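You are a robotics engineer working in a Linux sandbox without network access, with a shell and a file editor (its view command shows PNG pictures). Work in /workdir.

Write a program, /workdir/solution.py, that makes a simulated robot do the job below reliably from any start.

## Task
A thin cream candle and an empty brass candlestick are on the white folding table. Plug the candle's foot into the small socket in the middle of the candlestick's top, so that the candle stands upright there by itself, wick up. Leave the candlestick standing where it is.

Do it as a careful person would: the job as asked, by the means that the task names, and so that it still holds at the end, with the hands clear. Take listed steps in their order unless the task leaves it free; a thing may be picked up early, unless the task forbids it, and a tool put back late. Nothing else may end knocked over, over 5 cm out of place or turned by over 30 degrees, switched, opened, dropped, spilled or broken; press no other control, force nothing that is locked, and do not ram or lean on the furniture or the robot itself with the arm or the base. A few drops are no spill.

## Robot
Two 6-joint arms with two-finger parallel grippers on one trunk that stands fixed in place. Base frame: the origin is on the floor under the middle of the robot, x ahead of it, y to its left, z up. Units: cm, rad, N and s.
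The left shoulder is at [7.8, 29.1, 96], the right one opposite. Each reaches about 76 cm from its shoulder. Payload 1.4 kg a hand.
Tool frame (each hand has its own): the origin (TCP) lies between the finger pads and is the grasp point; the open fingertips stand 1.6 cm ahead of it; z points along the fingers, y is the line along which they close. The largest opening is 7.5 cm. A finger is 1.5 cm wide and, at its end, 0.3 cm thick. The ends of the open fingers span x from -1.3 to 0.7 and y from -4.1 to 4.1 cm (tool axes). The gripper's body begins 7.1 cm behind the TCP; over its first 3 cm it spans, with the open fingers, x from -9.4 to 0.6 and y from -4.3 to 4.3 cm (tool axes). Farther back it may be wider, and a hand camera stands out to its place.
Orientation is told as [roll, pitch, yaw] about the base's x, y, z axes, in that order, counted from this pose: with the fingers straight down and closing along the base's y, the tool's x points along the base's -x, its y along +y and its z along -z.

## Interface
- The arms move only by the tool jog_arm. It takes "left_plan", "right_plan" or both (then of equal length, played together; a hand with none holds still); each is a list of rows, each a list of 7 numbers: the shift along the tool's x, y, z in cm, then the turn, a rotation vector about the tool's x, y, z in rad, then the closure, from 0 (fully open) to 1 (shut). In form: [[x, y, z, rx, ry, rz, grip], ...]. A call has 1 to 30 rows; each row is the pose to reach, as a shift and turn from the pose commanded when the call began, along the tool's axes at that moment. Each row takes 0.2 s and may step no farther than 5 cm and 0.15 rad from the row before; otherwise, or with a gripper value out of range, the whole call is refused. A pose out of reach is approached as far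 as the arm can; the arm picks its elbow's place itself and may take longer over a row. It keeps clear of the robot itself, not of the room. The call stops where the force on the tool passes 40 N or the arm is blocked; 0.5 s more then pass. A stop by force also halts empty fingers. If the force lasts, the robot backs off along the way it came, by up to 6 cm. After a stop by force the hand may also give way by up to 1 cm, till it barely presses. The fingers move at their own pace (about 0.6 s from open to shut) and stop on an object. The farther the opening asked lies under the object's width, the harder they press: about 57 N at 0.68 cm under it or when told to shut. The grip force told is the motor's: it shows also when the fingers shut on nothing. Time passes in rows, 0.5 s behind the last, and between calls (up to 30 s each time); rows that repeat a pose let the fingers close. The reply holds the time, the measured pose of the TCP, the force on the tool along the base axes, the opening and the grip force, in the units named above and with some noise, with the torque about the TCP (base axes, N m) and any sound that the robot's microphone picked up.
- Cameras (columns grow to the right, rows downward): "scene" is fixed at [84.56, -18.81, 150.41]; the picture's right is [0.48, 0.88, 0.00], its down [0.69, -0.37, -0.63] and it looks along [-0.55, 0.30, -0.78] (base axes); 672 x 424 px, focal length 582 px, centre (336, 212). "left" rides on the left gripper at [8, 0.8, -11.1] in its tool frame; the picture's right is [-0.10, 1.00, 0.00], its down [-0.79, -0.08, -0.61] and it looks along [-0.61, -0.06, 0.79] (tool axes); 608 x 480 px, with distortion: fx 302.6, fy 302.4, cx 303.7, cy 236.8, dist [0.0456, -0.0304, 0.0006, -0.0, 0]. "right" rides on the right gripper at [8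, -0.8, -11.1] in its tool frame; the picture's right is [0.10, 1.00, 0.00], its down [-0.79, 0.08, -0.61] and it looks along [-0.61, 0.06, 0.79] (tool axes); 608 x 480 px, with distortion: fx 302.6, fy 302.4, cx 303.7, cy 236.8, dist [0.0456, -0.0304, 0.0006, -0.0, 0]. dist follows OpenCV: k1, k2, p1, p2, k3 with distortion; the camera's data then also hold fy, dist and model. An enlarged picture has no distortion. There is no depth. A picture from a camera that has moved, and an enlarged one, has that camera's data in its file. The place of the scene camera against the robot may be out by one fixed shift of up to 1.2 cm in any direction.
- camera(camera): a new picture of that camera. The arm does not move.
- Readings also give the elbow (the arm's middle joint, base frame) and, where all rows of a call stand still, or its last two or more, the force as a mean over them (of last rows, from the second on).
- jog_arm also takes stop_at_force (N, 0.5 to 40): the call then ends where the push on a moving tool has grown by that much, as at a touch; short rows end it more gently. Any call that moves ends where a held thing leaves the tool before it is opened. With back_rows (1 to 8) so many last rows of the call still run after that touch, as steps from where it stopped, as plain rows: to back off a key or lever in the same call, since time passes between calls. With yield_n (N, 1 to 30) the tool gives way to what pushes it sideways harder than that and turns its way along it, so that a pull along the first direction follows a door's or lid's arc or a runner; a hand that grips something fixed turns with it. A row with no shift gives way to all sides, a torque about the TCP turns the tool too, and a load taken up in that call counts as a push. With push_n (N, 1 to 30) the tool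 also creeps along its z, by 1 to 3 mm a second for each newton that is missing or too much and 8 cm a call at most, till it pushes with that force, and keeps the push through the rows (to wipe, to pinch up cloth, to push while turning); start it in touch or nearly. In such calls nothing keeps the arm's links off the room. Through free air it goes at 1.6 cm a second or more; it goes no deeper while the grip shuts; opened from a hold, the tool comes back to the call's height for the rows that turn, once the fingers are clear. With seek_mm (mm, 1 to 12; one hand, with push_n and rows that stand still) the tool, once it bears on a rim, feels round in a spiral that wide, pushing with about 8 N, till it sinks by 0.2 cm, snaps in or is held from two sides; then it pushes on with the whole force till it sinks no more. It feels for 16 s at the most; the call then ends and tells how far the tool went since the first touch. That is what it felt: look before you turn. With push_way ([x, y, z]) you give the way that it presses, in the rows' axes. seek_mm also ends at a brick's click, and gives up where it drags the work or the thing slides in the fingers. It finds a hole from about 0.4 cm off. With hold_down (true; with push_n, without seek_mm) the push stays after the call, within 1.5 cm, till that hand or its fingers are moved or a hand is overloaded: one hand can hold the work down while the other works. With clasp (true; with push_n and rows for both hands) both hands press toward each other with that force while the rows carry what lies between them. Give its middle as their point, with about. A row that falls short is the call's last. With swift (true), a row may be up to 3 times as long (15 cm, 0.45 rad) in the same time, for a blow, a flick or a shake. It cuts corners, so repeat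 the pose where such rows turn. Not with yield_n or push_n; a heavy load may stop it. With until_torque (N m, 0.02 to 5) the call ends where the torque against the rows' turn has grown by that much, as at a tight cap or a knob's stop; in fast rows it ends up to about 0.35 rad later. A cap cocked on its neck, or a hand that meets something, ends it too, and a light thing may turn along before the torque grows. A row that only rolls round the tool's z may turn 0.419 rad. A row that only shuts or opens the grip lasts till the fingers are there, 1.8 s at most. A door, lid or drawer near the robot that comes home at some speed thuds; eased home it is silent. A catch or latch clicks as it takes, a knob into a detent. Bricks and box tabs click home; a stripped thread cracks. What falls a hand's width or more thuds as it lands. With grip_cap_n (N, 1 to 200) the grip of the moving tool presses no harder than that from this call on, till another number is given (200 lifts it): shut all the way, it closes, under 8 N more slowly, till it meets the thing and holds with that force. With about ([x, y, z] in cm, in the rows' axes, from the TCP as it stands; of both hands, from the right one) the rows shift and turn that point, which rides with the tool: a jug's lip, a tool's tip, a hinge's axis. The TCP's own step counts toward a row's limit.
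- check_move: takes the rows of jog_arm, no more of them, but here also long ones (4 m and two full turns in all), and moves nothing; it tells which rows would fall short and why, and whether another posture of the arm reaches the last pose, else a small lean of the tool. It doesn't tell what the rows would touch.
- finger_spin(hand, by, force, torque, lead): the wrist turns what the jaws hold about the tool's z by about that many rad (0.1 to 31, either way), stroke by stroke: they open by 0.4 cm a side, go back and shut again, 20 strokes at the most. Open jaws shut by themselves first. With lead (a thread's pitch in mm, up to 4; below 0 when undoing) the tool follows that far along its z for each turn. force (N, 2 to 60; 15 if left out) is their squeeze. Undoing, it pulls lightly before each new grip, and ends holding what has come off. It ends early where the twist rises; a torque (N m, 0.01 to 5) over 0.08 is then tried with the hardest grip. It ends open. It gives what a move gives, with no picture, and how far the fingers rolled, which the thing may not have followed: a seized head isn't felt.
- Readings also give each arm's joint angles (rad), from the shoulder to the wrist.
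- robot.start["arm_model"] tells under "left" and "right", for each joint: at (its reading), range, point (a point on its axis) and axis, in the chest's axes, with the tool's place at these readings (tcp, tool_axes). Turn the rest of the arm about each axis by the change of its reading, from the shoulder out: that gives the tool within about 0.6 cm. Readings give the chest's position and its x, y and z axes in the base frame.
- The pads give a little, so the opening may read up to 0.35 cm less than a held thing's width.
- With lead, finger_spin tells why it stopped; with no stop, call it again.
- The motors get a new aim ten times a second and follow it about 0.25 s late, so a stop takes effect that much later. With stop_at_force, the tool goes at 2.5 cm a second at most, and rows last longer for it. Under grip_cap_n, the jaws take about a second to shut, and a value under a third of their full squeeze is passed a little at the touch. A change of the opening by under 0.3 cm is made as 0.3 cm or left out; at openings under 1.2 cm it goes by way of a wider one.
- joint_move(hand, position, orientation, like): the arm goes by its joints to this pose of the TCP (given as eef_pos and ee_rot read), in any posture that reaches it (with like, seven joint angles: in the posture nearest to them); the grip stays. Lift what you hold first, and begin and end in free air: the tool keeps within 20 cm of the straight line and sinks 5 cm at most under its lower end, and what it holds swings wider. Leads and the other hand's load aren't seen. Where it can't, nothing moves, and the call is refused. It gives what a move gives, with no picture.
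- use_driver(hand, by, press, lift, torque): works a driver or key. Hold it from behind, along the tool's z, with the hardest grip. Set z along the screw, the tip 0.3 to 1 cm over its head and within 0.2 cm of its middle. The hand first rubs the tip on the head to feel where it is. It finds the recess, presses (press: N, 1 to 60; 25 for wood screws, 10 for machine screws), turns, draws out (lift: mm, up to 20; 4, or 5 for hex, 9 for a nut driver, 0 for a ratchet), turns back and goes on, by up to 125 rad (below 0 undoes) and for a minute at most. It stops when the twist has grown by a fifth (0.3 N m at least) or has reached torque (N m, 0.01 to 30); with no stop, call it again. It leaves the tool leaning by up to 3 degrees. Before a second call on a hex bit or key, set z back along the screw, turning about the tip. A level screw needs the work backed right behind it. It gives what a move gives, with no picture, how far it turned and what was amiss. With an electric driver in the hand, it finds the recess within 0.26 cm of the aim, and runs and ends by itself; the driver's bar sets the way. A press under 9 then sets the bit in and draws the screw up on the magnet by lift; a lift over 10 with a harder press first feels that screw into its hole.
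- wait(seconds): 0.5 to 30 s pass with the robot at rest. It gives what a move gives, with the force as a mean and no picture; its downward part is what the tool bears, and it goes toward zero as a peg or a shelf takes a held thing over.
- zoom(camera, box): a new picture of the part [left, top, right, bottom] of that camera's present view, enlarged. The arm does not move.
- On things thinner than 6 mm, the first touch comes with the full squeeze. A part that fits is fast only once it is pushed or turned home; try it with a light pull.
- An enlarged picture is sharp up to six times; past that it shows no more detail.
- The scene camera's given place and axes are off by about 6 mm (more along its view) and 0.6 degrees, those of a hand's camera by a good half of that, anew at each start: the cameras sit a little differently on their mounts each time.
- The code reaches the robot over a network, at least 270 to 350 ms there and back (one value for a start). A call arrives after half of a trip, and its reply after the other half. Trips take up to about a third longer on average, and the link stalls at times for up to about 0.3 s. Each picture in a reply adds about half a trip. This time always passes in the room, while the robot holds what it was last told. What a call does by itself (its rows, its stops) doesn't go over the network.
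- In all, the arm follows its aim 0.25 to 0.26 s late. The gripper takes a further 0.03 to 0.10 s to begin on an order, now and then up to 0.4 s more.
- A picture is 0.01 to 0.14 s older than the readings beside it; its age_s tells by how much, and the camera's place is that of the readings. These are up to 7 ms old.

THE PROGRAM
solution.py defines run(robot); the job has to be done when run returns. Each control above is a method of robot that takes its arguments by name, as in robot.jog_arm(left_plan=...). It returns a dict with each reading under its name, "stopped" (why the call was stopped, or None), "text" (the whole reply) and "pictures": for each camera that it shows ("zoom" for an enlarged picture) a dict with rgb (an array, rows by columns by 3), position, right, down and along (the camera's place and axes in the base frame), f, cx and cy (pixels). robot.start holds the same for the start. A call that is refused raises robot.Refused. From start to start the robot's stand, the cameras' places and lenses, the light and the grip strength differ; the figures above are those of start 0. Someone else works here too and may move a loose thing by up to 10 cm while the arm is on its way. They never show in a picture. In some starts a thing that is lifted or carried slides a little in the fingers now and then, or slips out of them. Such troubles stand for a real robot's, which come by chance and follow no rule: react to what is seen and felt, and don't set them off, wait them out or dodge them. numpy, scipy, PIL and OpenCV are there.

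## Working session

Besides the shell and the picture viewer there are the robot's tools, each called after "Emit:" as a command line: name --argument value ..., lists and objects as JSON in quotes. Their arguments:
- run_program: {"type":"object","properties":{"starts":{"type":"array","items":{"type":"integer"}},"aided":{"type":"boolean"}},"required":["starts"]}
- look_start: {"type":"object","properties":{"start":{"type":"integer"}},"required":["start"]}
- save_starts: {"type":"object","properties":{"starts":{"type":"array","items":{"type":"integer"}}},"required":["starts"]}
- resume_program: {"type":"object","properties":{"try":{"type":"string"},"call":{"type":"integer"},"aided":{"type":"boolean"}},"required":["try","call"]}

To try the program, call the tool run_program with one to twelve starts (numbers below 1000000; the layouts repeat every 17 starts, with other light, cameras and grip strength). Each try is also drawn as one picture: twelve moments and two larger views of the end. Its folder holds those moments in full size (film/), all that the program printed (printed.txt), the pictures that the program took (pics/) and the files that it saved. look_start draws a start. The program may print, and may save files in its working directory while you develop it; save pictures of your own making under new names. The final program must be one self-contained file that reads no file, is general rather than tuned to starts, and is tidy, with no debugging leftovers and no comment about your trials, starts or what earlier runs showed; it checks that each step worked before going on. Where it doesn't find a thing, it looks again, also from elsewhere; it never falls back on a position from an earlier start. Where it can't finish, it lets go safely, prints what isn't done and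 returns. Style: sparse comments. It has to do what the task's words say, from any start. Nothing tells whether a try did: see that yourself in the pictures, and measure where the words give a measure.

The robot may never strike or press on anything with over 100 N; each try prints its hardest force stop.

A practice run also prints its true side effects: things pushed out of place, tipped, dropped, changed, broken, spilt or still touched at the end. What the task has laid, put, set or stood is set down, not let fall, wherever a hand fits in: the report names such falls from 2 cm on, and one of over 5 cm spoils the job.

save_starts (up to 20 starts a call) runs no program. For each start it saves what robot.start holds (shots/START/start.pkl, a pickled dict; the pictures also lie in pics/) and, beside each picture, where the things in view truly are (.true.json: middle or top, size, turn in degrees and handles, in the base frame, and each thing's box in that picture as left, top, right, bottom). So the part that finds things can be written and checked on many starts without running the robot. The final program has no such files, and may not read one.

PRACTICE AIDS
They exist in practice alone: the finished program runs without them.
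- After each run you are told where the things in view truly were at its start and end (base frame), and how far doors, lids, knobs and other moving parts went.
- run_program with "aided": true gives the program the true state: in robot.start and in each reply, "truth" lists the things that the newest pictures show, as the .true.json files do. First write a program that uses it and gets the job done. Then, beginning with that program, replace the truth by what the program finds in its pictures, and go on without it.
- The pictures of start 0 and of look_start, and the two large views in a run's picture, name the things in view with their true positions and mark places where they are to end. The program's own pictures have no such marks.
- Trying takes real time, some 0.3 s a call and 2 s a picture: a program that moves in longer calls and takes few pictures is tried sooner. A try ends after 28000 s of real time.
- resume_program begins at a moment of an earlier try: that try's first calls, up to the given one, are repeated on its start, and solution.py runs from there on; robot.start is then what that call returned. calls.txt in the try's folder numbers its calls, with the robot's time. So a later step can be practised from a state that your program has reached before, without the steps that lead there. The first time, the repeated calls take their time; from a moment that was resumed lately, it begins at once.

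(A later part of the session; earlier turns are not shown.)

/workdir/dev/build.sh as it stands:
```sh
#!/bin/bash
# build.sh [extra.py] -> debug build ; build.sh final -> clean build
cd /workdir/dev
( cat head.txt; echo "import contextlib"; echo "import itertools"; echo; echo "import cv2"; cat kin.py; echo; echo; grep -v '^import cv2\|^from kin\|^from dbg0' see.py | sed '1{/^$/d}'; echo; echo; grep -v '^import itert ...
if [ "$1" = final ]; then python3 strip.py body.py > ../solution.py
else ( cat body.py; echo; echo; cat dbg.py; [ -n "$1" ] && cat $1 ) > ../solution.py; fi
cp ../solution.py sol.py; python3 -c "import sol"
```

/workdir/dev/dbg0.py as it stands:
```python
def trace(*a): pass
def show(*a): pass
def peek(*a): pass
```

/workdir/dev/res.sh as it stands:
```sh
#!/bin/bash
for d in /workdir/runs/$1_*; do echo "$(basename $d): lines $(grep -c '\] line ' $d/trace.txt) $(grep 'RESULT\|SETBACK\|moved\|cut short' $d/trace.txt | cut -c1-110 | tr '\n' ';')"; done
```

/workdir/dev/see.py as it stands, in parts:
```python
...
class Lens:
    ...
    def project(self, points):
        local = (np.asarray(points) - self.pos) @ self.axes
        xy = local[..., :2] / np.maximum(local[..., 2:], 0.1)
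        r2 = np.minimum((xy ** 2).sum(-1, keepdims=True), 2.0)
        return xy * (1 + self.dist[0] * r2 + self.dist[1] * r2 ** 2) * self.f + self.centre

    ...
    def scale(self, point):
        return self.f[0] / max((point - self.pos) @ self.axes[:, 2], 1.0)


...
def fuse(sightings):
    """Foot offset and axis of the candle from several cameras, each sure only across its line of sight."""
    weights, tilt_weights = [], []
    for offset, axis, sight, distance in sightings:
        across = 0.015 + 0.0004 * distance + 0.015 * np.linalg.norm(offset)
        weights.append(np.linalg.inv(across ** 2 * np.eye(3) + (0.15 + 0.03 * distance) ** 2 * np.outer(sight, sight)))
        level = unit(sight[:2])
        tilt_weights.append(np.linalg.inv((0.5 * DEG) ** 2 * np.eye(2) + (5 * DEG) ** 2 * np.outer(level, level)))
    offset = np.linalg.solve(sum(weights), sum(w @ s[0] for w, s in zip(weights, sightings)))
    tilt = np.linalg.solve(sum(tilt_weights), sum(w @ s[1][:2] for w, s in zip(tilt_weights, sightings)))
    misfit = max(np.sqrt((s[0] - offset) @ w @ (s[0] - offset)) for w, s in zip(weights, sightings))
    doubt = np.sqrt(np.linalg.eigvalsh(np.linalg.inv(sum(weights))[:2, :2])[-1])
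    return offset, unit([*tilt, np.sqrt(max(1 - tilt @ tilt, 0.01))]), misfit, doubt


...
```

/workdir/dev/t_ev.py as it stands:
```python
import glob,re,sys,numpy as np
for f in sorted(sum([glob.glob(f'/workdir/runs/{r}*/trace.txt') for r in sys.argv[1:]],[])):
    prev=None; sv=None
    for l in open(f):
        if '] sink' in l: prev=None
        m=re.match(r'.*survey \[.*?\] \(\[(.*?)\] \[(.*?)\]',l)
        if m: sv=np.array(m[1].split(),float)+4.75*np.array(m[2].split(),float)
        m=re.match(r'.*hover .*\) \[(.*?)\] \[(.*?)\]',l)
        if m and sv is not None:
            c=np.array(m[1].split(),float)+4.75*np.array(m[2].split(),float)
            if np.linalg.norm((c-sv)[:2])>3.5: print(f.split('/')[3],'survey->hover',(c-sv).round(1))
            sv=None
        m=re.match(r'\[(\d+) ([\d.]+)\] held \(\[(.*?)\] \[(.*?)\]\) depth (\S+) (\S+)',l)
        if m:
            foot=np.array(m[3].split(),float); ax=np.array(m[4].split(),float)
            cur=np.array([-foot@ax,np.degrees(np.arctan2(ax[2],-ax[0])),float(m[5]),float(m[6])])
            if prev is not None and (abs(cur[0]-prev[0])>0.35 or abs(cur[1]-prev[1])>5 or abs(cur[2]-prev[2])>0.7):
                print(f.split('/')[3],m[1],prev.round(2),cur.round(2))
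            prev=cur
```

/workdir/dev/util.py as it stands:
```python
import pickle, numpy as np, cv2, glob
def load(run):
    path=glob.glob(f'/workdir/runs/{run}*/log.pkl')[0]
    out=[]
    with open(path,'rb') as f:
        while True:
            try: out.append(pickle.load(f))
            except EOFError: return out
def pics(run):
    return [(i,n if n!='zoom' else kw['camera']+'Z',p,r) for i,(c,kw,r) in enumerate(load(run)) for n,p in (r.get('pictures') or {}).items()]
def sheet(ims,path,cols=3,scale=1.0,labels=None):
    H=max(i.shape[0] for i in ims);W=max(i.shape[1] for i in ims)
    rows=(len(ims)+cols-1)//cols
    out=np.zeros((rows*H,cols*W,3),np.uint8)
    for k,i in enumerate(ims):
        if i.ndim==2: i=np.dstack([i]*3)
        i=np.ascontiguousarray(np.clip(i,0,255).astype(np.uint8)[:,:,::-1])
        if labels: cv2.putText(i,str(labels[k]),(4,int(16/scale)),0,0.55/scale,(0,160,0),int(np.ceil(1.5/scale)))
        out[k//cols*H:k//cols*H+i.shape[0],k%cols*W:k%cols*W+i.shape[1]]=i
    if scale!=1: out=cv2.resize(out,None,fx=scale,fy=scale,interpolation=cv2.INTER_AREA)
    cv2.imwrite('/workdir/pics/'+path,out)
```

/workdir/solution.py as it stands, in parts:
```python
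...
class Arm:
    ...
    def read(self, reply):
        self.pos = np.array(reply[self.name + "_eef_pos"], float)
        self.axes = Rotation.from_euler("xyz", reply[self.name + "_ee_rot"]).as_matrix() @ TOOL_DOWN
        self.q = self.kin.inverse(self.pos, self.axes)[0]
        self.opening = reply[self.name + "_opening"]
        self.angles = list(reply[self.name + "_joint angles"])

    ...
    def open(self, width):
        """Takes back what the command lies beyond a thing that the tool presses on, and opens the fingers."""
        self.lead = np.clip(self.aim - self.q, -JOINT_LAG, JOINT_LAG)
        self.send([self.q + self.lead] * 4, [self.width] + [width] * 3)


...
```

```bash
cd /workdir/dev; ./res.sh 041; python3 t_ev.py 041; grep '\] line \|landed\|RESULT' ../runs/041_start119/trace.txt | cut -c1-100
```

```text
041_start109: lines 4 [71 96.4] RESULT True 2.37;
041_start110: lines 6 [88 112.2] RESULT True 2.31;
041_start113: lines 3 [36 49.0] right cut short stopped in row 7 (right hand): the held thing left the tool; the commanded pose is n;[36 49.0] SETBACK the candle slipped out of the fingers;[111 148.2] RESULT True 2.42;
041_start115: lines 4 [79 100.8] RESULT True 2.30;
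041_start116: lines 4 [78 97.9] RESULT True 2.15;
041_start117: lines 5 [77 97.3] RESULT True 2.29;
041_start118: lines 6 [87 110.0] RESULT True 2.31;
041_start119: lines 10 [62 84.0] RESULT out;[90 114.0] RESULT out;[124 147.2] RESULT True 2.25;
041_start120: lines 4 [83 111.2] RESULT True 2.36;
041_start121: lines 6 [147 194.6] RESULT True 2.22;
041_start122: lines 5 [86 109.9] RESULT None 2.34;
041_start123: lines 4 [71 90.8] RESULT True 2.21;
[39 58.4] line False [-5.21  1.02  0.  ] 6.08 13.89
[45 66.5] line False [-0.04 -0.17  0.  ] 2.45 3.72
[50 71.4] line True [-0.15  0.37  0.  ] 1.76 2.09
[55 76.1] line True [-0.08  0.05  0.  ] 1.15 0.44
[58 79.2] landed [-0.11 -0.22  0.06]
[62 84.0] RESULT out
[68 91.5] line False [-0.08  0.3   0.  ] 0.94 3.83
[73 96.3] line True [-0.16 -0.21  0.  ] 1.19 0.30
[80 102.7] line True [0.04 0.06 0.  ] 1.69 0.58
[86 109.1] landed [ 0.05 -0.02 -0.1 ]
[90 114.0] RESULT out
[97 122.6] line False [0.28 0.28 0.  ] 1.30 3.75
[102 127.2] line True [-0.08 -0.12  0.  ] 1.29 0.22
[110 134.6] line True [-0.05  0.03  0.  ] 1.41 0.36
[114 138.7] landed [-0.19 -0.07  0.06]
[124 147.2] RESULT True 2.25
```

Emit:
run_program --starts '[124,125,126,127,128,129,130,131,132,133,134,135]'

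```text
start 124: the program ran to its end; ended at 114 s after 80 calls; force stops 0; side effects: none; picture: runs/042_start124/film.png
truly, at the start (base frame, cm): wax candle middle [60.0, -5.8, 77.0], turned 0.0 degrees; brass candlestick middle [67.0, 8.0, 83.3], turned 0.0 degrees
truly, at the end (base frame, cm): wax candle middle [66.9, 8.0, 93.3], turned 91.0 degrees; brass candlestick middle [67.0, 8.0, 83.3], turned 0.0 degrees
Done: the candle stands in the candlestick.

start 125: the program ran to its end; ended at 217 s after 148 calls; force stops 0; side effects: none; picture: runs/042_start125/film.png
truly, at the start (base frame, cm): wax candle middle [65.0, -5.8, 77.0], turned 0.0 degrees; brass candlestick middle [72.0, 8.0, 83.3], turned 0.0 degrees
truly, at the end (base frame, cm): wax candle middle [72.0, 8.1, 93.3], turned 81.0 degrees; brass candlestick middle [72.0, 8.1, 83.3], turned -1.0 degrees
Done: the candle stands in the candlestick.

start 126: the program ran to its end; ended at 110 s after 80 calls; force stops 0; side effects: none; picture: runs/042_start126/film.png
truly, at the start (base frame, cm): wax candle middle [60.0, -0.8, 77.0], turned 0.0 degrees; brass candlestick middle [67.0, 13.0, 83.3], turned 0.0 degrees
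truly, at the end (base frame, cm): wax candle middle [67.0, 13.0, 93.3], turned 88.0 degrees; brass candlestick middle [67.0, 13.0, 83.3], turned 0.0 degrees
Done: the candle stands in the candlestick.

start 127: the program ran to its end; ended at 212 s after 146 calls; force stops 0; side effects: none; picture: runs/042_start127/film.png
truly, at the start (base frame, cm): wax candle middle [55.0, -5.8, 77.0], turned 0.0 degrees; brass candlestick middle [62.0, 8.0, 83.3], turned 0.0 degrees
truly, at the end (base frame, cm): wax candle middle [61.9, 8.0, 93.3], turned -37.0 degrees; brass candlestick middle [62.0, 8.0, 83.3], turned 0.0 degrees
Trying again: the candle slipped out of the fingers
Trying again: the candle slipped out of the fingers
Done: the candle stands in the candlestick.

start 128: the program ran to its end; ended at 112 s after 67 calls; force stops 0; side effects: none; picture: runs/042_start128/film.png
truly, at the start (base frame, cm): wax candle middle [60.0, -5.8, 77.0], turned 0.0 degrees; brass candlestick middle [67.0, 8.0, 83.3], turned 0.0 degrees
truly, at the end (base frame, cm): wax candle middle [67.0, 8.0, 93.3], turned 100.0 degrees; brass candlestick middle [67.0, 8.0, 83.3], turned 0.0 degrees
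Done: the candle stands in the candlestick.

start 129: the program ran to its end; ended at 115 s after 78 calls; force stops 0; side effects: none; picture: runs/042_start129/film.png
truly, at the start (base frame, cm): wax candle middle [65.0, -5.8, 77.0], turned 0.0 degrees; brass candlestick middle [72.0, 8.0, 83.3], turned 0.0 degrees
truly, at the end (base frame, cm): wax candle middle [72.0, 8.0, 93.3], turned 78.0 degrees; brass candlestick middle [72.0, 8.0, 83.3], turned 0.0 degrees
Done: the candle stands in the candlestick.

start 130: the program ran to its end; ended at 129 s after 90 calls; force stops 0; side effects: none; picture: runs/042_start130/film.png
truly, at the start (base frame, cm): wax candle middle [60.0, -0.8, 77.0], turned 0.0 degrees; brass candlestick middle [67.0, 13.0, 83.3], turned 0.0 degrees
truly, at the end (base frame, cm): wax candle middle [67.0, 13.0, 93.3], turned 75.0 degrees; brass candlestick middle [67.0, 13.0, 83.3], turned 0.0 degrees
Done: the candle stands in the candlestick.

start 131: the program ran to its end; ended at 187 s after 128 calls; force stops 0; side effects: none; picture: runs/042_start131/film.png
truly, at the start (base frame, cm): wax candle middle [65.0, -5.8, 77.0], turned 0.0 degrees; brass candlestick middle [72.0, 8.0, 83.3], turned 0.0 degrees
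truly, at the end (base frame, cm): wax candle middle [71.9, 8.0, 93.3], turned 100.0 degrees; brass candlestick middle [71.9, 8.0, 83.3], turned 0.0 degrees
Done: the candle stands in the candlestick.

start 132: the program ran to its end; ended at 116 s after 82 calls; force stops 0; side effects: none; picture: runs/042_start132/film.png
truly, at the start (base frame, cm): wax candle middle [60.0, -0.8, 77.0], turned 0.0 degrees; brass candlestick middle [67.0, 13.0, 83.3], turned 0.0 degrees
truly, at the end (base frame, cm): wax candle middle [67.0, 13.0, 93.3], turned 84.0 degrees; brass candlestick middle [67.0, 13.0, 83.3], turned 0.0 degrees
Done: the candle stands in the candlestick.

start 133: the program ran to its end; ended at 262 s after 196 calls; force stops 0; side effects: none; picture: runs/042_start133/film.png
truly, at the start (base frame, cm): wax candle middle [65.0, -5.8, 77.0], turned 0.0 degrees; brass candlestick middle [72.0, 8.0, 83.3], turned 0.0 degrees
truly, at the end (base frame, cm): wax candle middle [72.0, 8.0, 93.3], turned 69.0 degrees; brass candlestick middle [72.0, 8.0, 83.3], turned 0.0 degrees
Done: the candle stands in the candlestick.

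start 134: the program ran to its end; ended at 120 s after 88 calls; force stops 0; side effects: none; picture: runs/042_start134/film.png
truly, at the start (base frame, cm): wax candle middle [60.0, -0.8, 77.0], turned 0.0 degrees; brass candlestick middle [67.0, 13.0, 83.3], turned 0.0 degrees
truly, at the end (base frame, cm): wax candle middle [67.0, 13.0, 93.3], turned 112.0 degrees; brass candlestick middle [67.0, 13.0, 83.3], turned 0.0 degrees
Done: the candle stands in the candlestick.

start 135: the program ran to its end; ended at 200 s after 137 calls; force stops 0; side effects: none; picture: runs/042_start135/film.png
truly, at the start (base frame, cm): wax candle middle [60.0, -0.8, 77.0], turned 0.0 degrees; brass candlestick middle [67.0, 13.0, 83.3], turned 0.0 degrees
truly, at the end (base frame, cm): wax candle middle [66.9, 13.0, 93.3], turned 87.0 degrees; brass candlestick middle [67.0, 13.0, 83.3], turned 0.0 degrees
Trying again: this hold doesn't serve for the socket
Done: the candle stands in the candlestick.
```

```bash
cd /workdir/dev; ./res.sh 042; python3 t_ev.py 042; for s in 127 133 135; do echo == $s; grep 'grasp\|hover\|\] lay\|SETBACK\|survey\|lower' ../runs/042_start$s/trace.txt | cut -c1-130; done; grep '\] held' ../runs/042_start135/trace.txt | head -3
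```

```text
042_start124: lines 4 [73 96.7] RESULT True 2.52;
042_start125: lines 6 [108 164.5] RESULT out;[141 198.8] RESULT True 2.31;
042_start126: lines 5 [73 92.1] RESULT True 2.51;
042_start127: lines 4 [32 44.9] right cut short stopped in row 8 (right hand): the held thing left the tool; the commanded pose is n;[32 44.9] SETBACK the candle slipped out of the fingers;[66 95.8] right cut short stopped in row 7 (right hand): the held thing left the tool; the commanded pose is n;[66 95.8] SETBACK the candle slipped out of the fingers;[140 196.5] RESULT True 2.16;
042_start128: lines 2 [60 93.7] RESULT True 2.42;
042_start129: lines 5 [71 96.3] RESULT True 2.20;
042_start130: lines 5 [84 112.2] RESULT True 2.39;
042_start131: lines 5 [121 168.8] RESULT True 2.22;
042_start132: lines 4 [76 99.8] RESULT True 2.23;
042_start133: lines 14 [113 165.1] RESULT out;[139 194.8] RESULT out;[189 243.6] RESULT True 2.18;
042_start134: lines 4 [82 104.1] RESULT True 2.18;
042_start135: lines 6 [26 35.8] SETBACK this hold doesn't serve for the socket;[104 155.0] RESULT out;[130 181.5] RESULT True 2.42;
== 127
[9 10.6] survey [62.   10.55 90.7 ] ([54.99 -0.58 77.  ] [ 0. -1.  0.] True)
[9 10.6] grasp True right 7.60
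[18 19.4] hover 8.51 (4.30 0.12 0.07 1) [55.06 -1.27 76.41] [ 0.05 -1.   -0.01]
[32 44.9] SETBACK the candle slipped out of the fingers
[43 61.6] survey [61.95 10.51 90.7 ] ([54.36 -0.97 77.  ] [ 0.01 -1.    0.  ] True)
[43 61.6] grasp True right 5.95
[52 70.5] hover 7.70 (4.30 0.12 0.07 1) [54.38 -1.5  76.44] [ 0.05 -1.    0.  ]
[66 95.8] SETBACK the candle slipped out of the fingers
[77 112.3] survey [61.96 10.52 90.7 ] ([56.61 -1.26 77.  ] [ 0.01 -1.   -0.  ] True)
[77 112.3] grasp True right 9.08
[86 120.9] hover 11.24 (4.30 0.12 0.14 1) [56.69 -1.97 76.22] [ 0.06 -1.    0.01]
== 133
[3 0.0] survey [72.66  8.98 90.7 ] ([65.86  0.02 77.  ] [-0.02 -1.   -0.  ] True)
[3 0.0] grasp True right 68.39
[3 0.0] grasp False right 32.79
[9 12.7] hover 25.82 (4.75 0.21 0.42 1) [64.88 -0.59 77.09] [-0.01 -1.    0.02]
[30 41.4] lay 645 25.55 [54.  9. 77.] [ 0.17 -0.98 -0.  ]
[46 68.2] lower [0.41 0.26 0.42]
[53 80.0] survey [72.68  9.   90.7 ] ([54.75 14.6  77.  ] [ 0.16 -0.99 -0.  ] True)
[53 80.0] grasp True left 11.94
[57 87.2] hover 10.25 (4.30 -0.12 0.14 1) [53.37 14.78 77.05] [ 0.16 -0.99 -0.06]
== 135
[3 0.0] survey [68.27 13.69 90.7 ] ([61.37  4.68 77.  ] [-0.02 -1.   -0.  ] True)
[3 0.0] grasp True right 39.96
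[8 11.0] hover 25.16 (4.30 0.12 0.35 1) [59.78  4.47 77.5 ] [-0.01 -1.   -0.01]
[26 35.8] SETBACK this hold doesn't serve for the socket
[26 35.8] lay 916 8.70 [ 52. -11.  77.] [ 0.17 -0.98 -0.  ]
[43 64.2] lower [-0.64  0.04  0.13]
[50 76.0] survey [68.27 13.7  90.7 ] ([52.02 -5.77 77.  ] [ 0.15 -0.99 -0.  ] True)
[50 76.0] grasp True right 7.48
[54 84.0] hover 3.30 (4.30 -0.12 0.00 1) [50.43 -6.35 77.15] [ 0.18 -0.98  0.02]
[26 35.8] held ([ 4.24 -0.16  1.52] [-0.98 -0.   -0.17]) depth 0.78 1.86
[70 107.2] held ([ 4.34 -0.15 -0.15] [-0.99 -0.01  0.11]) depth 0.33 1.86
[75 121.8] held ([ 4.35 -0.16 -0.23] [-0.99 -0.    0.12]) depth 0.29 1.86
```

View /workdir/runs/042_start127/film.png

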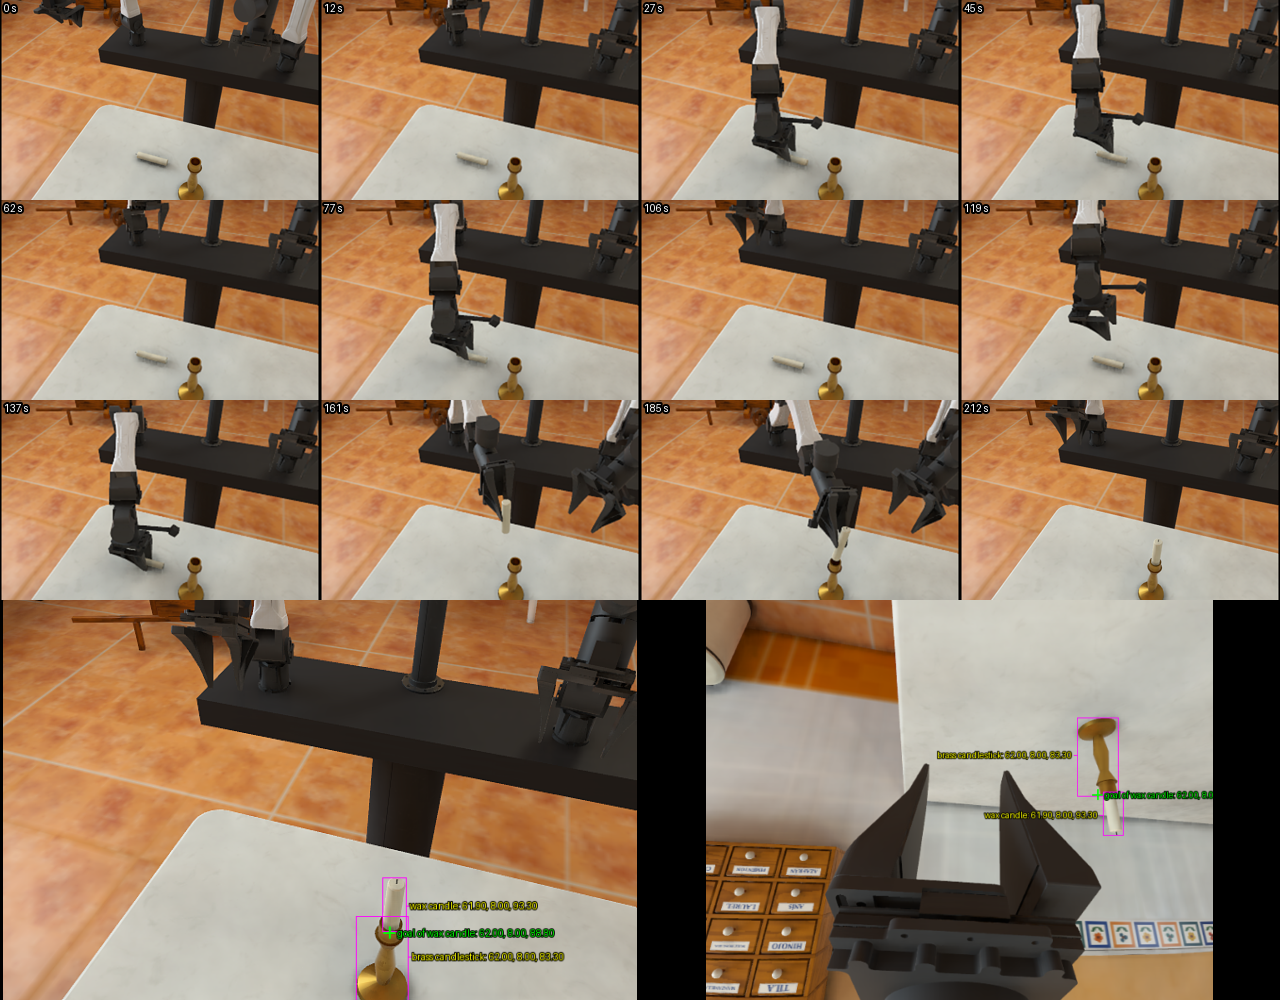

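```bash
cd /workdir/dev; sed -i 's/    for offset, axis, sight, distance in sightings:/    for offset, _, sight, distance in sightings:/' see.py; ./build.sh final; cp ../solution.py final_v2.py; cd /workdir; grep -n 'trace\|show(\|peek\|Logged\|pickle\|np.load\|imread\|truth' solution.py; grep -n -i 'start [0-9]\|trial\|run [0-9]\|earlier' solution.py; grep -n '^import\|^from' solution.py; wc -l solution.py; md5sum solution.py; sed -n '1228,1262p;1374,1440p' solution.py
```

```text
2:import contextlib
3:import itertools
5:import cv2
6:import numpy as np
7:from scipy.spatial.transform import Rotation
1440 solution.py
a83d35b722472be7c6b9a5be1256154a  solution.py
        return relate(candle, stick) if shows_foot(candle) or reach > 2 and shows_candle(candle) else None

    def measure(self, arm, offset, axis, reach):
        """The candle's foot against the middle of the rim and its axis, as all cameras that show it have them."""
        before = arm.held
        candle = self.check_hold(arm, close=True)
        self.check_plug_hold(arm)
        offset, axis = offset + arm.axes @ (arm.held[0] - before[0]), unit(axis + arm.axes @ (arm.held[1] - before[1]))
        sightings = list(filter(None, (self.sighting(camera, offset, axis, reach) for camera in list(self.seen_rim))))
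        if sightings:
            offset, axis = fuse(sightings)[:2]
        if offset[2] < 2.8 and shows_foot(candle):
            askew = turn_onto(axis, candle.axis)
            rim = candle.origin - askew @ offset
            stick = fit_stick(candle.view, rim, askew @ UP, reach, 0.05, (0.93, 1.0, 1.07), 0.04)
            if stick.share(low=-2.1) > 0.6 and stick.tint(low=-2.1) > 0.5:
                sightings.append(relate(candle, stick))
        if not sightings:
            raise Setback("can't see the candle over the socket")
        result = fuse(sightings)
        if result[2] > 3.5 and len(sightings) == 3:
            result = min((fuse(pair) for pair in itertools.combinations(sightings, 2)), key=lambda r: r[2])
        return result

    def check_plug_hold(self, arm):
        foot, axis = arm.held
        if axis @ arm.taken_axis < np.cos(18 * DEG):
            raise BadHold("the candle has turned in the fingers")
        if not (3.1 < -foot @ axis < 7.5 and axis[0] < -0.8 and np.isfinite(self.socket_strain(arm, arm.held, 0.5))):
            raise BadHold("this hold doesn't serve for the socket")

    def approach(self, arm):
        """Carries the candle, upright, to where it is clear of the socket whatever the arm's sag."""
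        for _ in range(3):
            self.check_plug_hold(arm)
        arm.back_off(UP * 0.5 - unit(arm.axes[:, 2] * (1, 1, 0)) * 9)

    # The whole job

    def attempt(self):
        """One round from whatever state things are in; true once the candle is seen standing in the socket."""
        arm = self.carrier()
        if arm:
            self.find_stick()
            self.check_hold(arm)
        else:
            candle = self.survey()
            if candle is None:
                return True
            arm, final = self.choose_grasp(*candle)
            self.pick(arm, *candle, final)
            if not final:
                self.lay_down(arm)
                return False
        self.plug(arm)
        self.let_go(arm)
        return bool(self.is_seated([arm.name, *self.seen_rim]))

    def withdraw(self):
        """Takes the hands, and the candle if one holds it, straight out of where they work."""
        for arm in self.arms.values():
            near_socket = self.rim is not None and np.linalg.norm(arm.pos - self.rim - UP * 5) < 8
            if arm.held is not None:
                if near_socket:
                    arm.lift_foot(arm.candle()[0][2] + 3.5)
                    arm.back_off(unit((arm.kin.base - arm.pos) * (1, 1, 0)) * 7)
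            else:
                if near_socket or arm.pos[2] < TABLE_Z + 6:
                    arm.open(4.0)
                    arm.back_off(-arm.axes[:, 2] * 8)
                self.park(arm)

    def recover(self, lay_down):
        for _ in range(3):
            try:
                self.withdraw()
                if lay_down and self.carrier():
                    self.lay_down(self.carrier())
                return
            except (Setback, self.robot.Refused) as trouble:
                print("While clearing up:", trouble)


def run(robot):
    job = Job(robot)
    trouble = "the candle isn't seen standing in the socket"
    for _ in range(12):
        try:
            if job.attempt():
                job.recover(lay_down=False)
                print("Done: the candle stands in the candlestick.")
                return
            job.recover(lay_down=False)
        except (Setback, robot.Refused) as setback:
            trouble = setback
            print("Trying again:", setback)
            job.recover(lay_down=isinstance(setback, BadHold) or job.plug_tries >= 3)
        except DeadEnd as dead_end:
            trouble = dead_end
            break
    job.recover(lay_down=True)
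    print("Not done, the candle isn't plugged into the candlestick:", trouble)
```

Emit:
run_program --starts '[136,137,138,139,140,141,142,143,144,145,146,147]'

```text
start 136: the program ran to its end; ended at 145 s after 112 calls; force stops 0; side effects: none; picture: runs/043_start136/film.png
truly, at the start (base frame, cm): wax candle middle [55.0, -5.8, 77.0], turned 0.0 degrees; brass candlestick middle [62.0, 8.0, 83.3], turned 0.0 degrees
truly, at the end (base frame, cm): wax candle middle [62.0, 8.0, 93.3], turned 102.0 degrees; brass candlestick middle [62.0, 8.0, 83.3], turned 0.0 degrees
Done: the candle stands in the candlestick.

start 137: the program ran to its end; ended at 114 s after 81 calls; force stops 0; side effects: none; picture: runs/043_start137/film.png
truly, at the start (base frame, cm): wax candle middle [60.0, -5.8, 77.0], turned 0.0 degrees; brass candlestick middle [67.0, 8.0, 83.3], turned 0.0 degrees
truly, at the end (base frame, cm): wax candle middle [66.9, 8.0, 93.3], turned 114.0 degrees; brass candlestick middle [66.9, 8.0, 83.3], turned 0.0 degrees
Done: the candle stands in the candlestick.

start 138: the program ran to its end; ended at 196 s after 139 calls; force stops 0; side effects: none; picture: runs/043_start138/film.png
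truly, at the start (base frame, cm): wax candle middle [65.0, -5.8, 77.0], turned 0.0 degrees; brass candlestick middle [72.0, 8.0, 83.3], turned 0.0 degrees
truly, at the end (base frame, cm): wax candle middle [72.0, 8.0, 93.3], turned 27.0 degrees; brass candlestick middle [72.0, 8.0, 83.3], turned 0.0 degrees
Done: the candle stands in the candlestick.

start 139: the program ran to its end; ended at 103 s after 74 calls; force stops 0; side effects: none; picture: runs/043_start139/film.png
truly, at the start (base frame, cm): wax candle middle [60.0, -0.8, 77.0], turned 0.0 degrees; brass candlestick middle [67.0, 13.0, 83.3], turned 0.0 degrees
truly, at the end (base frame, cm): wax candle middle [67.0, 13.0, 93.3], turned 90.0 degrees; brass candlestick middle [67.0, 13.0, 83.3], turned 0.0 degrees
Done: the candle stands in the candlestick.

start 140: the program ran to its end; ended at 109 s after 78 calls; force stops 0; side effects: none; picture: runs/043_start140/film.png
truly, at the start (base frame, cm): wax candle middle [55.0, -5.8, 77.0], turned 0.0 degrees; brass candlestick middle [62.0, 8.0, 83.3], turned 0.0 degrees
truly, at the end (base frame, cm): wax candle middle [62.0, 8.0, 93.3], turned 104.0 degrees; brass candlestick middle [62.0, 8.0, 83.3], turned 0.0 degrees
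Done: the candle stands in the candlestick.

start 141: the program ran to its end; ended at 139 s after 104 calls; force stops 0; side effects: none; picture: runs/043_start141/film.png
truly, at the start (base frame, cm): wax candle middle [60.0, -5.8, 77.0], turned 0.0 degrees; brass candlestick middle [67.0, 8.0, 83.3], turned 0.0 degrees
truly, at the end (base frame, cm): wax candle middle [67.0, 8.0, 93.3], turned 90.0 degrees; brass candlestick middle [67.0, 8.0, 83.3], turned 0.0 degrees
Done: the candle stands in the candlestick.

start 142: the program ran to its end; ended at 203 s after 139 calls; force stops 0; side effects: none; picture: runs/043_start142/film.png
truly, at the start (base frame, cm): wax candle middle [65.0, -5.8, 77.0], turned 0.0 degrees; brass candlestick middle [72.0, 8.0, 83.3], turned 0.0 degrees
truly, at the end (base frame, cm): wax candle middle [72.0, 8.0, 93.3], turned 38.0 degrees; brass candlestick middle [72.0, 8.0, 83.3], turned 0.0 degrees
Trying again: this hold doesn't serve for the socket
Done: the candle stands in the candlestick.

start 143: the program ran to its end; ended at 135 s after 104 calls; force stops 0; side effects: none; picture: runs/043_start143/film.png
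truly, at the start (base frame, cm): wax candle middle [60.0, -0.8, 77.0], turned 0.0 degrees; brass candlestick middle [67.0, 13.0, 83.3], turned 0.0 degrees
truly, at the end (base frame, cm): wax candle middle [67.0, 13.0, 93.3], turned 80.0 degrees; brass candlestick middle [67.0, 13.0, 83.3], turned 0.0 degrees
Done: the candle stands in the candlestick.

start 144: the program ran to its end; ended at 111 s after 84 calls; force stops 0; side effects: none; picture: runs/043_start144/film.png
truly, at the start (base frame, cm): wax candle middle [55.0, -5.8, 77.0], turned 0.0 degrees; brass candlestick middle [62.0, 8.0, 83.3], turned 0.0 degrees
truly, at the end (base frame, cm): wax candle middle [62.0, 8.0, 93.3], turned 130.0 degrees; brass candlestick middle [61.9, 8.0, 83.3], turned 0.0 degrees
Done: the candle stands in the candlestick.

start 145: the program ran to its end; ended at 117 s after 89 calls; force stops 0; side effects: none; picture: runs/043_start145/film.png
truly, at the start (base frame, cm): wax candle middle [60.0, -5.8, 77.0], turned 0.0 degrees; brass candlestick middle [67.0, 8.0, 83.3], turned 0.0 degrees
truly, at the end (base frame, cm): wax candle middle [67.0, 8.0, 93.3], turned 89.0 degrees; brass candlestick middle [67.0, 8.0, 83.3], turned 0.0 degrees
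Done: the candle stands in the candlestick.

start 146: the program ran to its end; ended at 177 s after 123 calls; force stops 0; side effects: none; picture: runs/043_start146/film.png
truly, at the start (base frame, cm): wax candle middle [65.0, -5.8, 77.0], turned 0.0 degrees; brass candlestick middle [72.0, 8.0, 83.3], turned 0.0 degrees
truly, at the end (base frame, cm): wax candle middle [71.9, 8.0, 93.3], turned 52.0 degrees; brass candlestick middle [71.9, 8.0, 83.3], turned 0.0 degrees
Done: the candle stands in the candlestick.

start 147: the program ran to its end; ended at 106 s after 75 calls; force stops 0; side effects: none; picture: runs/043_start147/film.png
truly, at the start (base frame, cm): wax candle middle [60.0, -0.8, 77.0], turned 0.0 degrees; brass candlestick middle [67.0, 13.0, 83.3], turned 0.0 degrees
truly, at the end (base frame, cm): wax candle middle [67.0, 12.9, 93.3], turned 86.0 degrees; brass candlestick middle [67.0, 13.0, 83.3], turned 0.0 degrees
Done: the candle stands in the candlestick.
```

```bash
cd /workdir/dev; python3 - <<'E'
import json,os
from see import *
from util import sheet
P={136:(62,8),137:(67,8),138:(72,8),139:(67,13),140:(62,8),141:(67,8),142:(72,8),143:(67,13),144:(62,8),145:(67,8),146:(72,8),147:(67,13)}
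ims=[];lab=[]
for s,xy in P.items():
    d=f'/workdir/runs/043_start{s}/'
    p=json.load(open(d+'pics/000_scene.json')); p['rgb']=cv2.imread(d+'pics/000_scene.png'); L=Lens(p)
    im=cv2.imread(d+'film/'+sorted(os.listdir(d+'film'))[-1])[:,:,::-1]
    k=im.shape[1]/L.size[0]; c=np.array([*xy,89.]); u,v=L.project(c)*k; h=L.scale(c)*k
    W,H=int(9*h),int(13.5*h)
    pad=cv2.copyMakeBorder(np.ascontiguousarray(im),300,300,300,300,cv2.BORDER_CONSTANT)
    ims.append(cv2.resize(pad[int(v)+300-H:int(v)+300+H,int(u)+300-W:int(u)+300+W],(260,390),interpolation=cv2.INTER_CUBIC)); lab.append(s)
sheet(ims,'a.png',cols=6,labels=lab)
E
cd /workdir; md5sum solution.py runs/043_start147/solution.py
```

```text
a83d35b722472be7c6b9a5be1256154a  solution.py
a83d35b722472be7c6b9a5be1256154a  runs/043_start147/solution.py
```

View /workdir/pics/a.png

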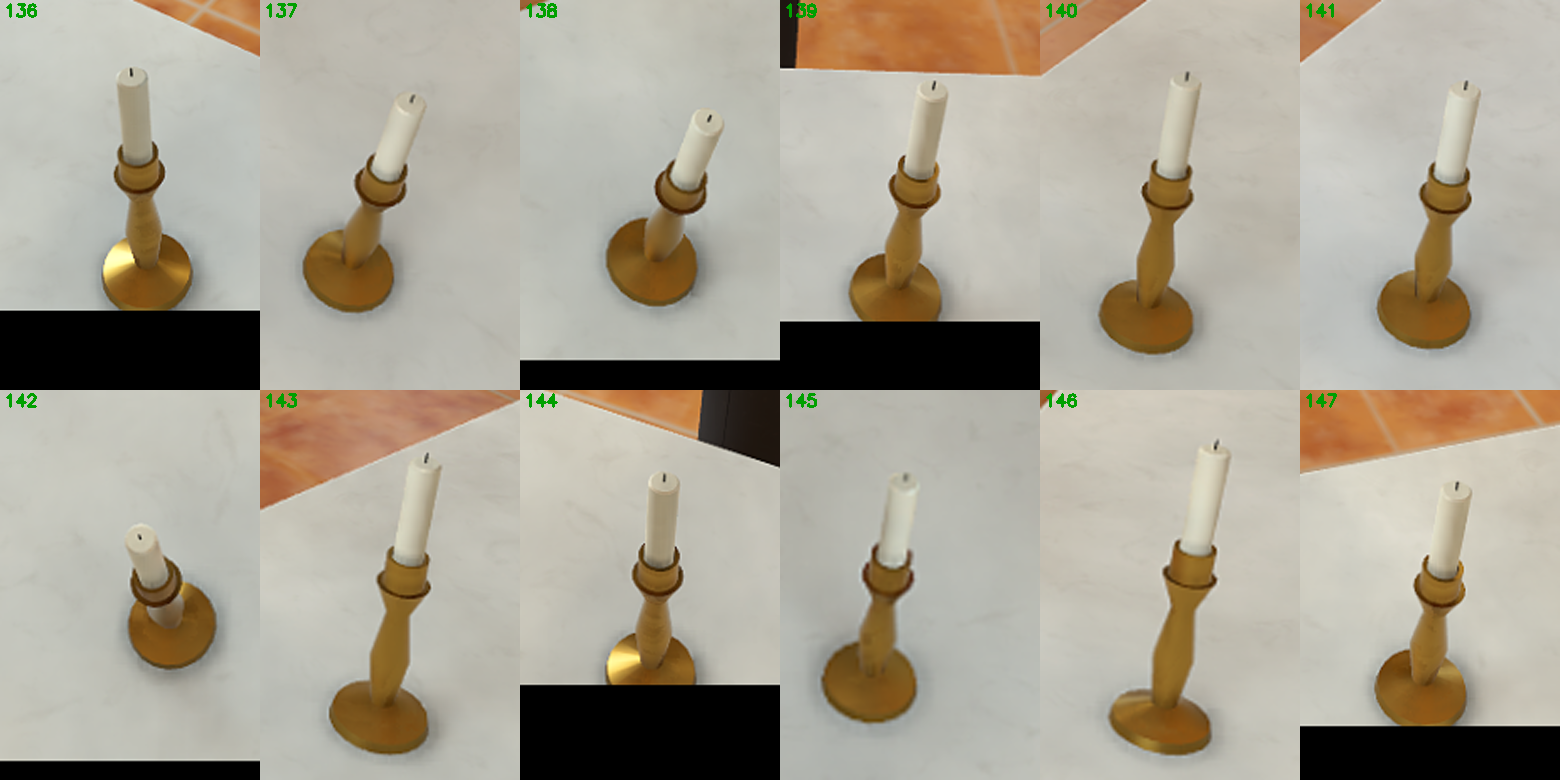

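```bash
cd /workdir && md5sum solution.py dev/final_v2.py && wc -l solution.py && python3 -c "import ast;ast.parse(open('solution.py').read());print('parses')" && grep -nE "open\(|pickle|imwrite|\.save\(|truth|np\.load" solution.py; echo '--- comments'; grep -nE "#" solution.py | head -60; echo '--- dirs'; ls
```

```text
a83d35b722472be7c6b9a5be1256154a  solution.py
a83d35b722472be7c6b9a5be1256154a  dev/final_v2.py
1440 solution.py
parses
730:    def open(self, width):
1185:        arm.open(2.3)
1373:        arm.open(4.5)
1407:                    arm.open(4.0)
--- comments
103:# Profiles as (radius, height); the candle's origin is its foot, the candlestick's the middle of its rim.
518:# Steps that right the leaning candle in the socket: share of the lean, and the foot's drag (cm) across the rim.
520:# Friction lets a joint rest this far (rad) behind its command, at the least.
522:# The hand's outline as spheres (x, y, z, radius) in its tool frame.
805:    # Looking
920:    # Moving
979:    # Planning
1034:    # Picking up and laying down
1087:        # The camera's height is unsure, so the table is felt for; the lower tip stays on it as the fingers narrow.
1132:        # The robot hides part of the front edge, so the edge is carried on straight from where it shows.
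1191:    # Plugging in
1287:        # Pressing makes the soft wrist give way outward, so the aim lies a little inward.
1363:                # A resting camera knows the rim better from before the hand hid it, unless the base has shifted since.
1376:    # The whole job
--- dirs
dev
pics
runs
shots
solution.py
start0
```

```bash
cd /workdir && find . -maxdepth 3 -type d -name '*043*' | sort; for f in $(find . -maxdepth 4 -name printed.txt -path '*043*' | sort); do echo "=== $f"; cat $f | head -30; tail -n 1 $(dirname $f)/calls.txt | cut -c1-160; done
```

```text
./runs/043_start136
./runs/043_start137
./runs/043_start138
./runs/043_start139
./runs/043_start140
./runs/043_start141
./runs/043_start142
./runs/043_start143
./runs/043_start144
./runs/043_start145
./runs/043_start146
./runs/043_start147
./shots/1043
=== ./runs/043_start136/printed.txt
Done: the candle stands in the candlestick.
112 144.6 s jog_arm
=== ./runs/043_start137/printed.txt
Done: the candle stands in the candlestick.
81 113.4 s jog_arm
=== ./runs/043_start138/printed.txt
Done: the candle stands in the candlestick.
139 195.8 s jog_arm
=== ./runs/043_start139/printed.txt
Done: the candle stands in the candlestick.
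74 102.7 s jog_arm
=== ./runs/043_start140/printed.txt
Done: the candle stands in the candlestick.
78 109.0 s jog_arm
=== ./runs/043_start141/printed.txt
Done: the candle stands in the candlestick.
104 138.9 s jog_arm
=== ./runs/043_start142/printed.txt
Trying again: this hold doesn't serve for the socket
Done: the candle stands in the candlestick.
139 202.5 s jog_arm
=== ./runs/043_start143/printed.txt
Done: the candle stands in the candlestick.
104 134.8 s jog_arm
=== ./runs/043_start144/printed.txt
Done: the candle stands in the candlestick.
84 110.9 s jog_arm
=== ./runs/043_start145/printed.txt
Done: the candle stands in the candlestick.
89 116.5 s jog_arm
=== ./runs/043_start146/printed.txt
Done: the candle stands in the candlestick.
123 176.4 s jog_arm
=== ./runs/043_start147/printed.txt
Done: the candle stands in the candlestick.
75 105.5 s jog_arm
```

```bash
cd /workdir && ls runs/043_start138 runs/043_start138/film runs/043_start146; sed -n 1376,1440p solution.py
```

```text
runs/043_start138:
calls.txt
film
film.png
pics
printed.txt
solution.py

runs/043_start138/film:
00_0s.png
01_17s.png
02_32s.png
03_42s.png
04_64s.png
05_81s.png
06_95s.png
07_109s.png
08_134s.png
09_146s.png
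10_172s.png
11_196s.png

runs/043_start146:
calls.txt
film
film.png
pics
printed.txt
solution.py
    # The whole job

    def attempt(self):
        """One round from whatever state things are in; true once the candle is seen standing in the socket."""
        arm = self.carrier()
        if arm:
            self.find_stick()
            self.check_hold(arm)
        else:
            candle = self.survey()
            if candle is None:
                return True
            arm, final = self.choose_grasp(*candle)
            self.pick(arm, *candle, final)
            if not final:
                self.lay_down(arm)
                return False
        self.plug(arm)
        self.let_go(arm)
        return bool(self.is_seated([arm.name, *self.seen_rim]))

    def withdraw(self):
        """Takes the hands, and the candle if one holds it, straight out of where they work."""
        for arm in self.arms.values():
            near_socket = self.rim is not None and np.linalg.norm(arm.pos - self.rim - UP * 5) < 8
            if arm.held is not None:
                if near_socket:
                    arm.lift_foot(arm.candle()[0][2] + 3.5)
                    arm.back_off(unit((arm.kin.base - arm.pos) * (1, 1, 0)) * 7)
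            else:
                if near_socket or arm.pos[2] < TABLE_Z + 6:
                    arm.open(4.0)
                    arm.back_off(-arm.axes[:, 2] * 8)
                self.park(arm)

    def recover(self, lay_down):
        for _ in range(3):
            try:
                self.withdraw()
                if lay_down and self.carrier():
                    self.lay_down(self.carrier())
                return
            except (Setback, self.robot.Refused) as trouble:
                print("While clearing up:", trouble)


def run(robot):
    job = Job(robot)
    trouble = "the candle isn't seen standing in the socket"
    for _ in range(12):
        try:
            if job.attempt():
                job.recover(lay_down=False)
                print("Done: the candle stands in the candlestick.")
                return
            job.recover(lay_down=False)
        except (Setback, robot.Refused) as setback:
            trouble = setback
            print("Trying again:", setback)
            job.recover(lay_down=isinstance(setback, BadHold) or job.plug_tries >= 3)
        except DeadEnd as dead_end:
            trouble = dead_end
            break
    job.recover(lay_down=True)
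    print("Not done, the candle isn't plugged into the candlestick:", trouble)
```

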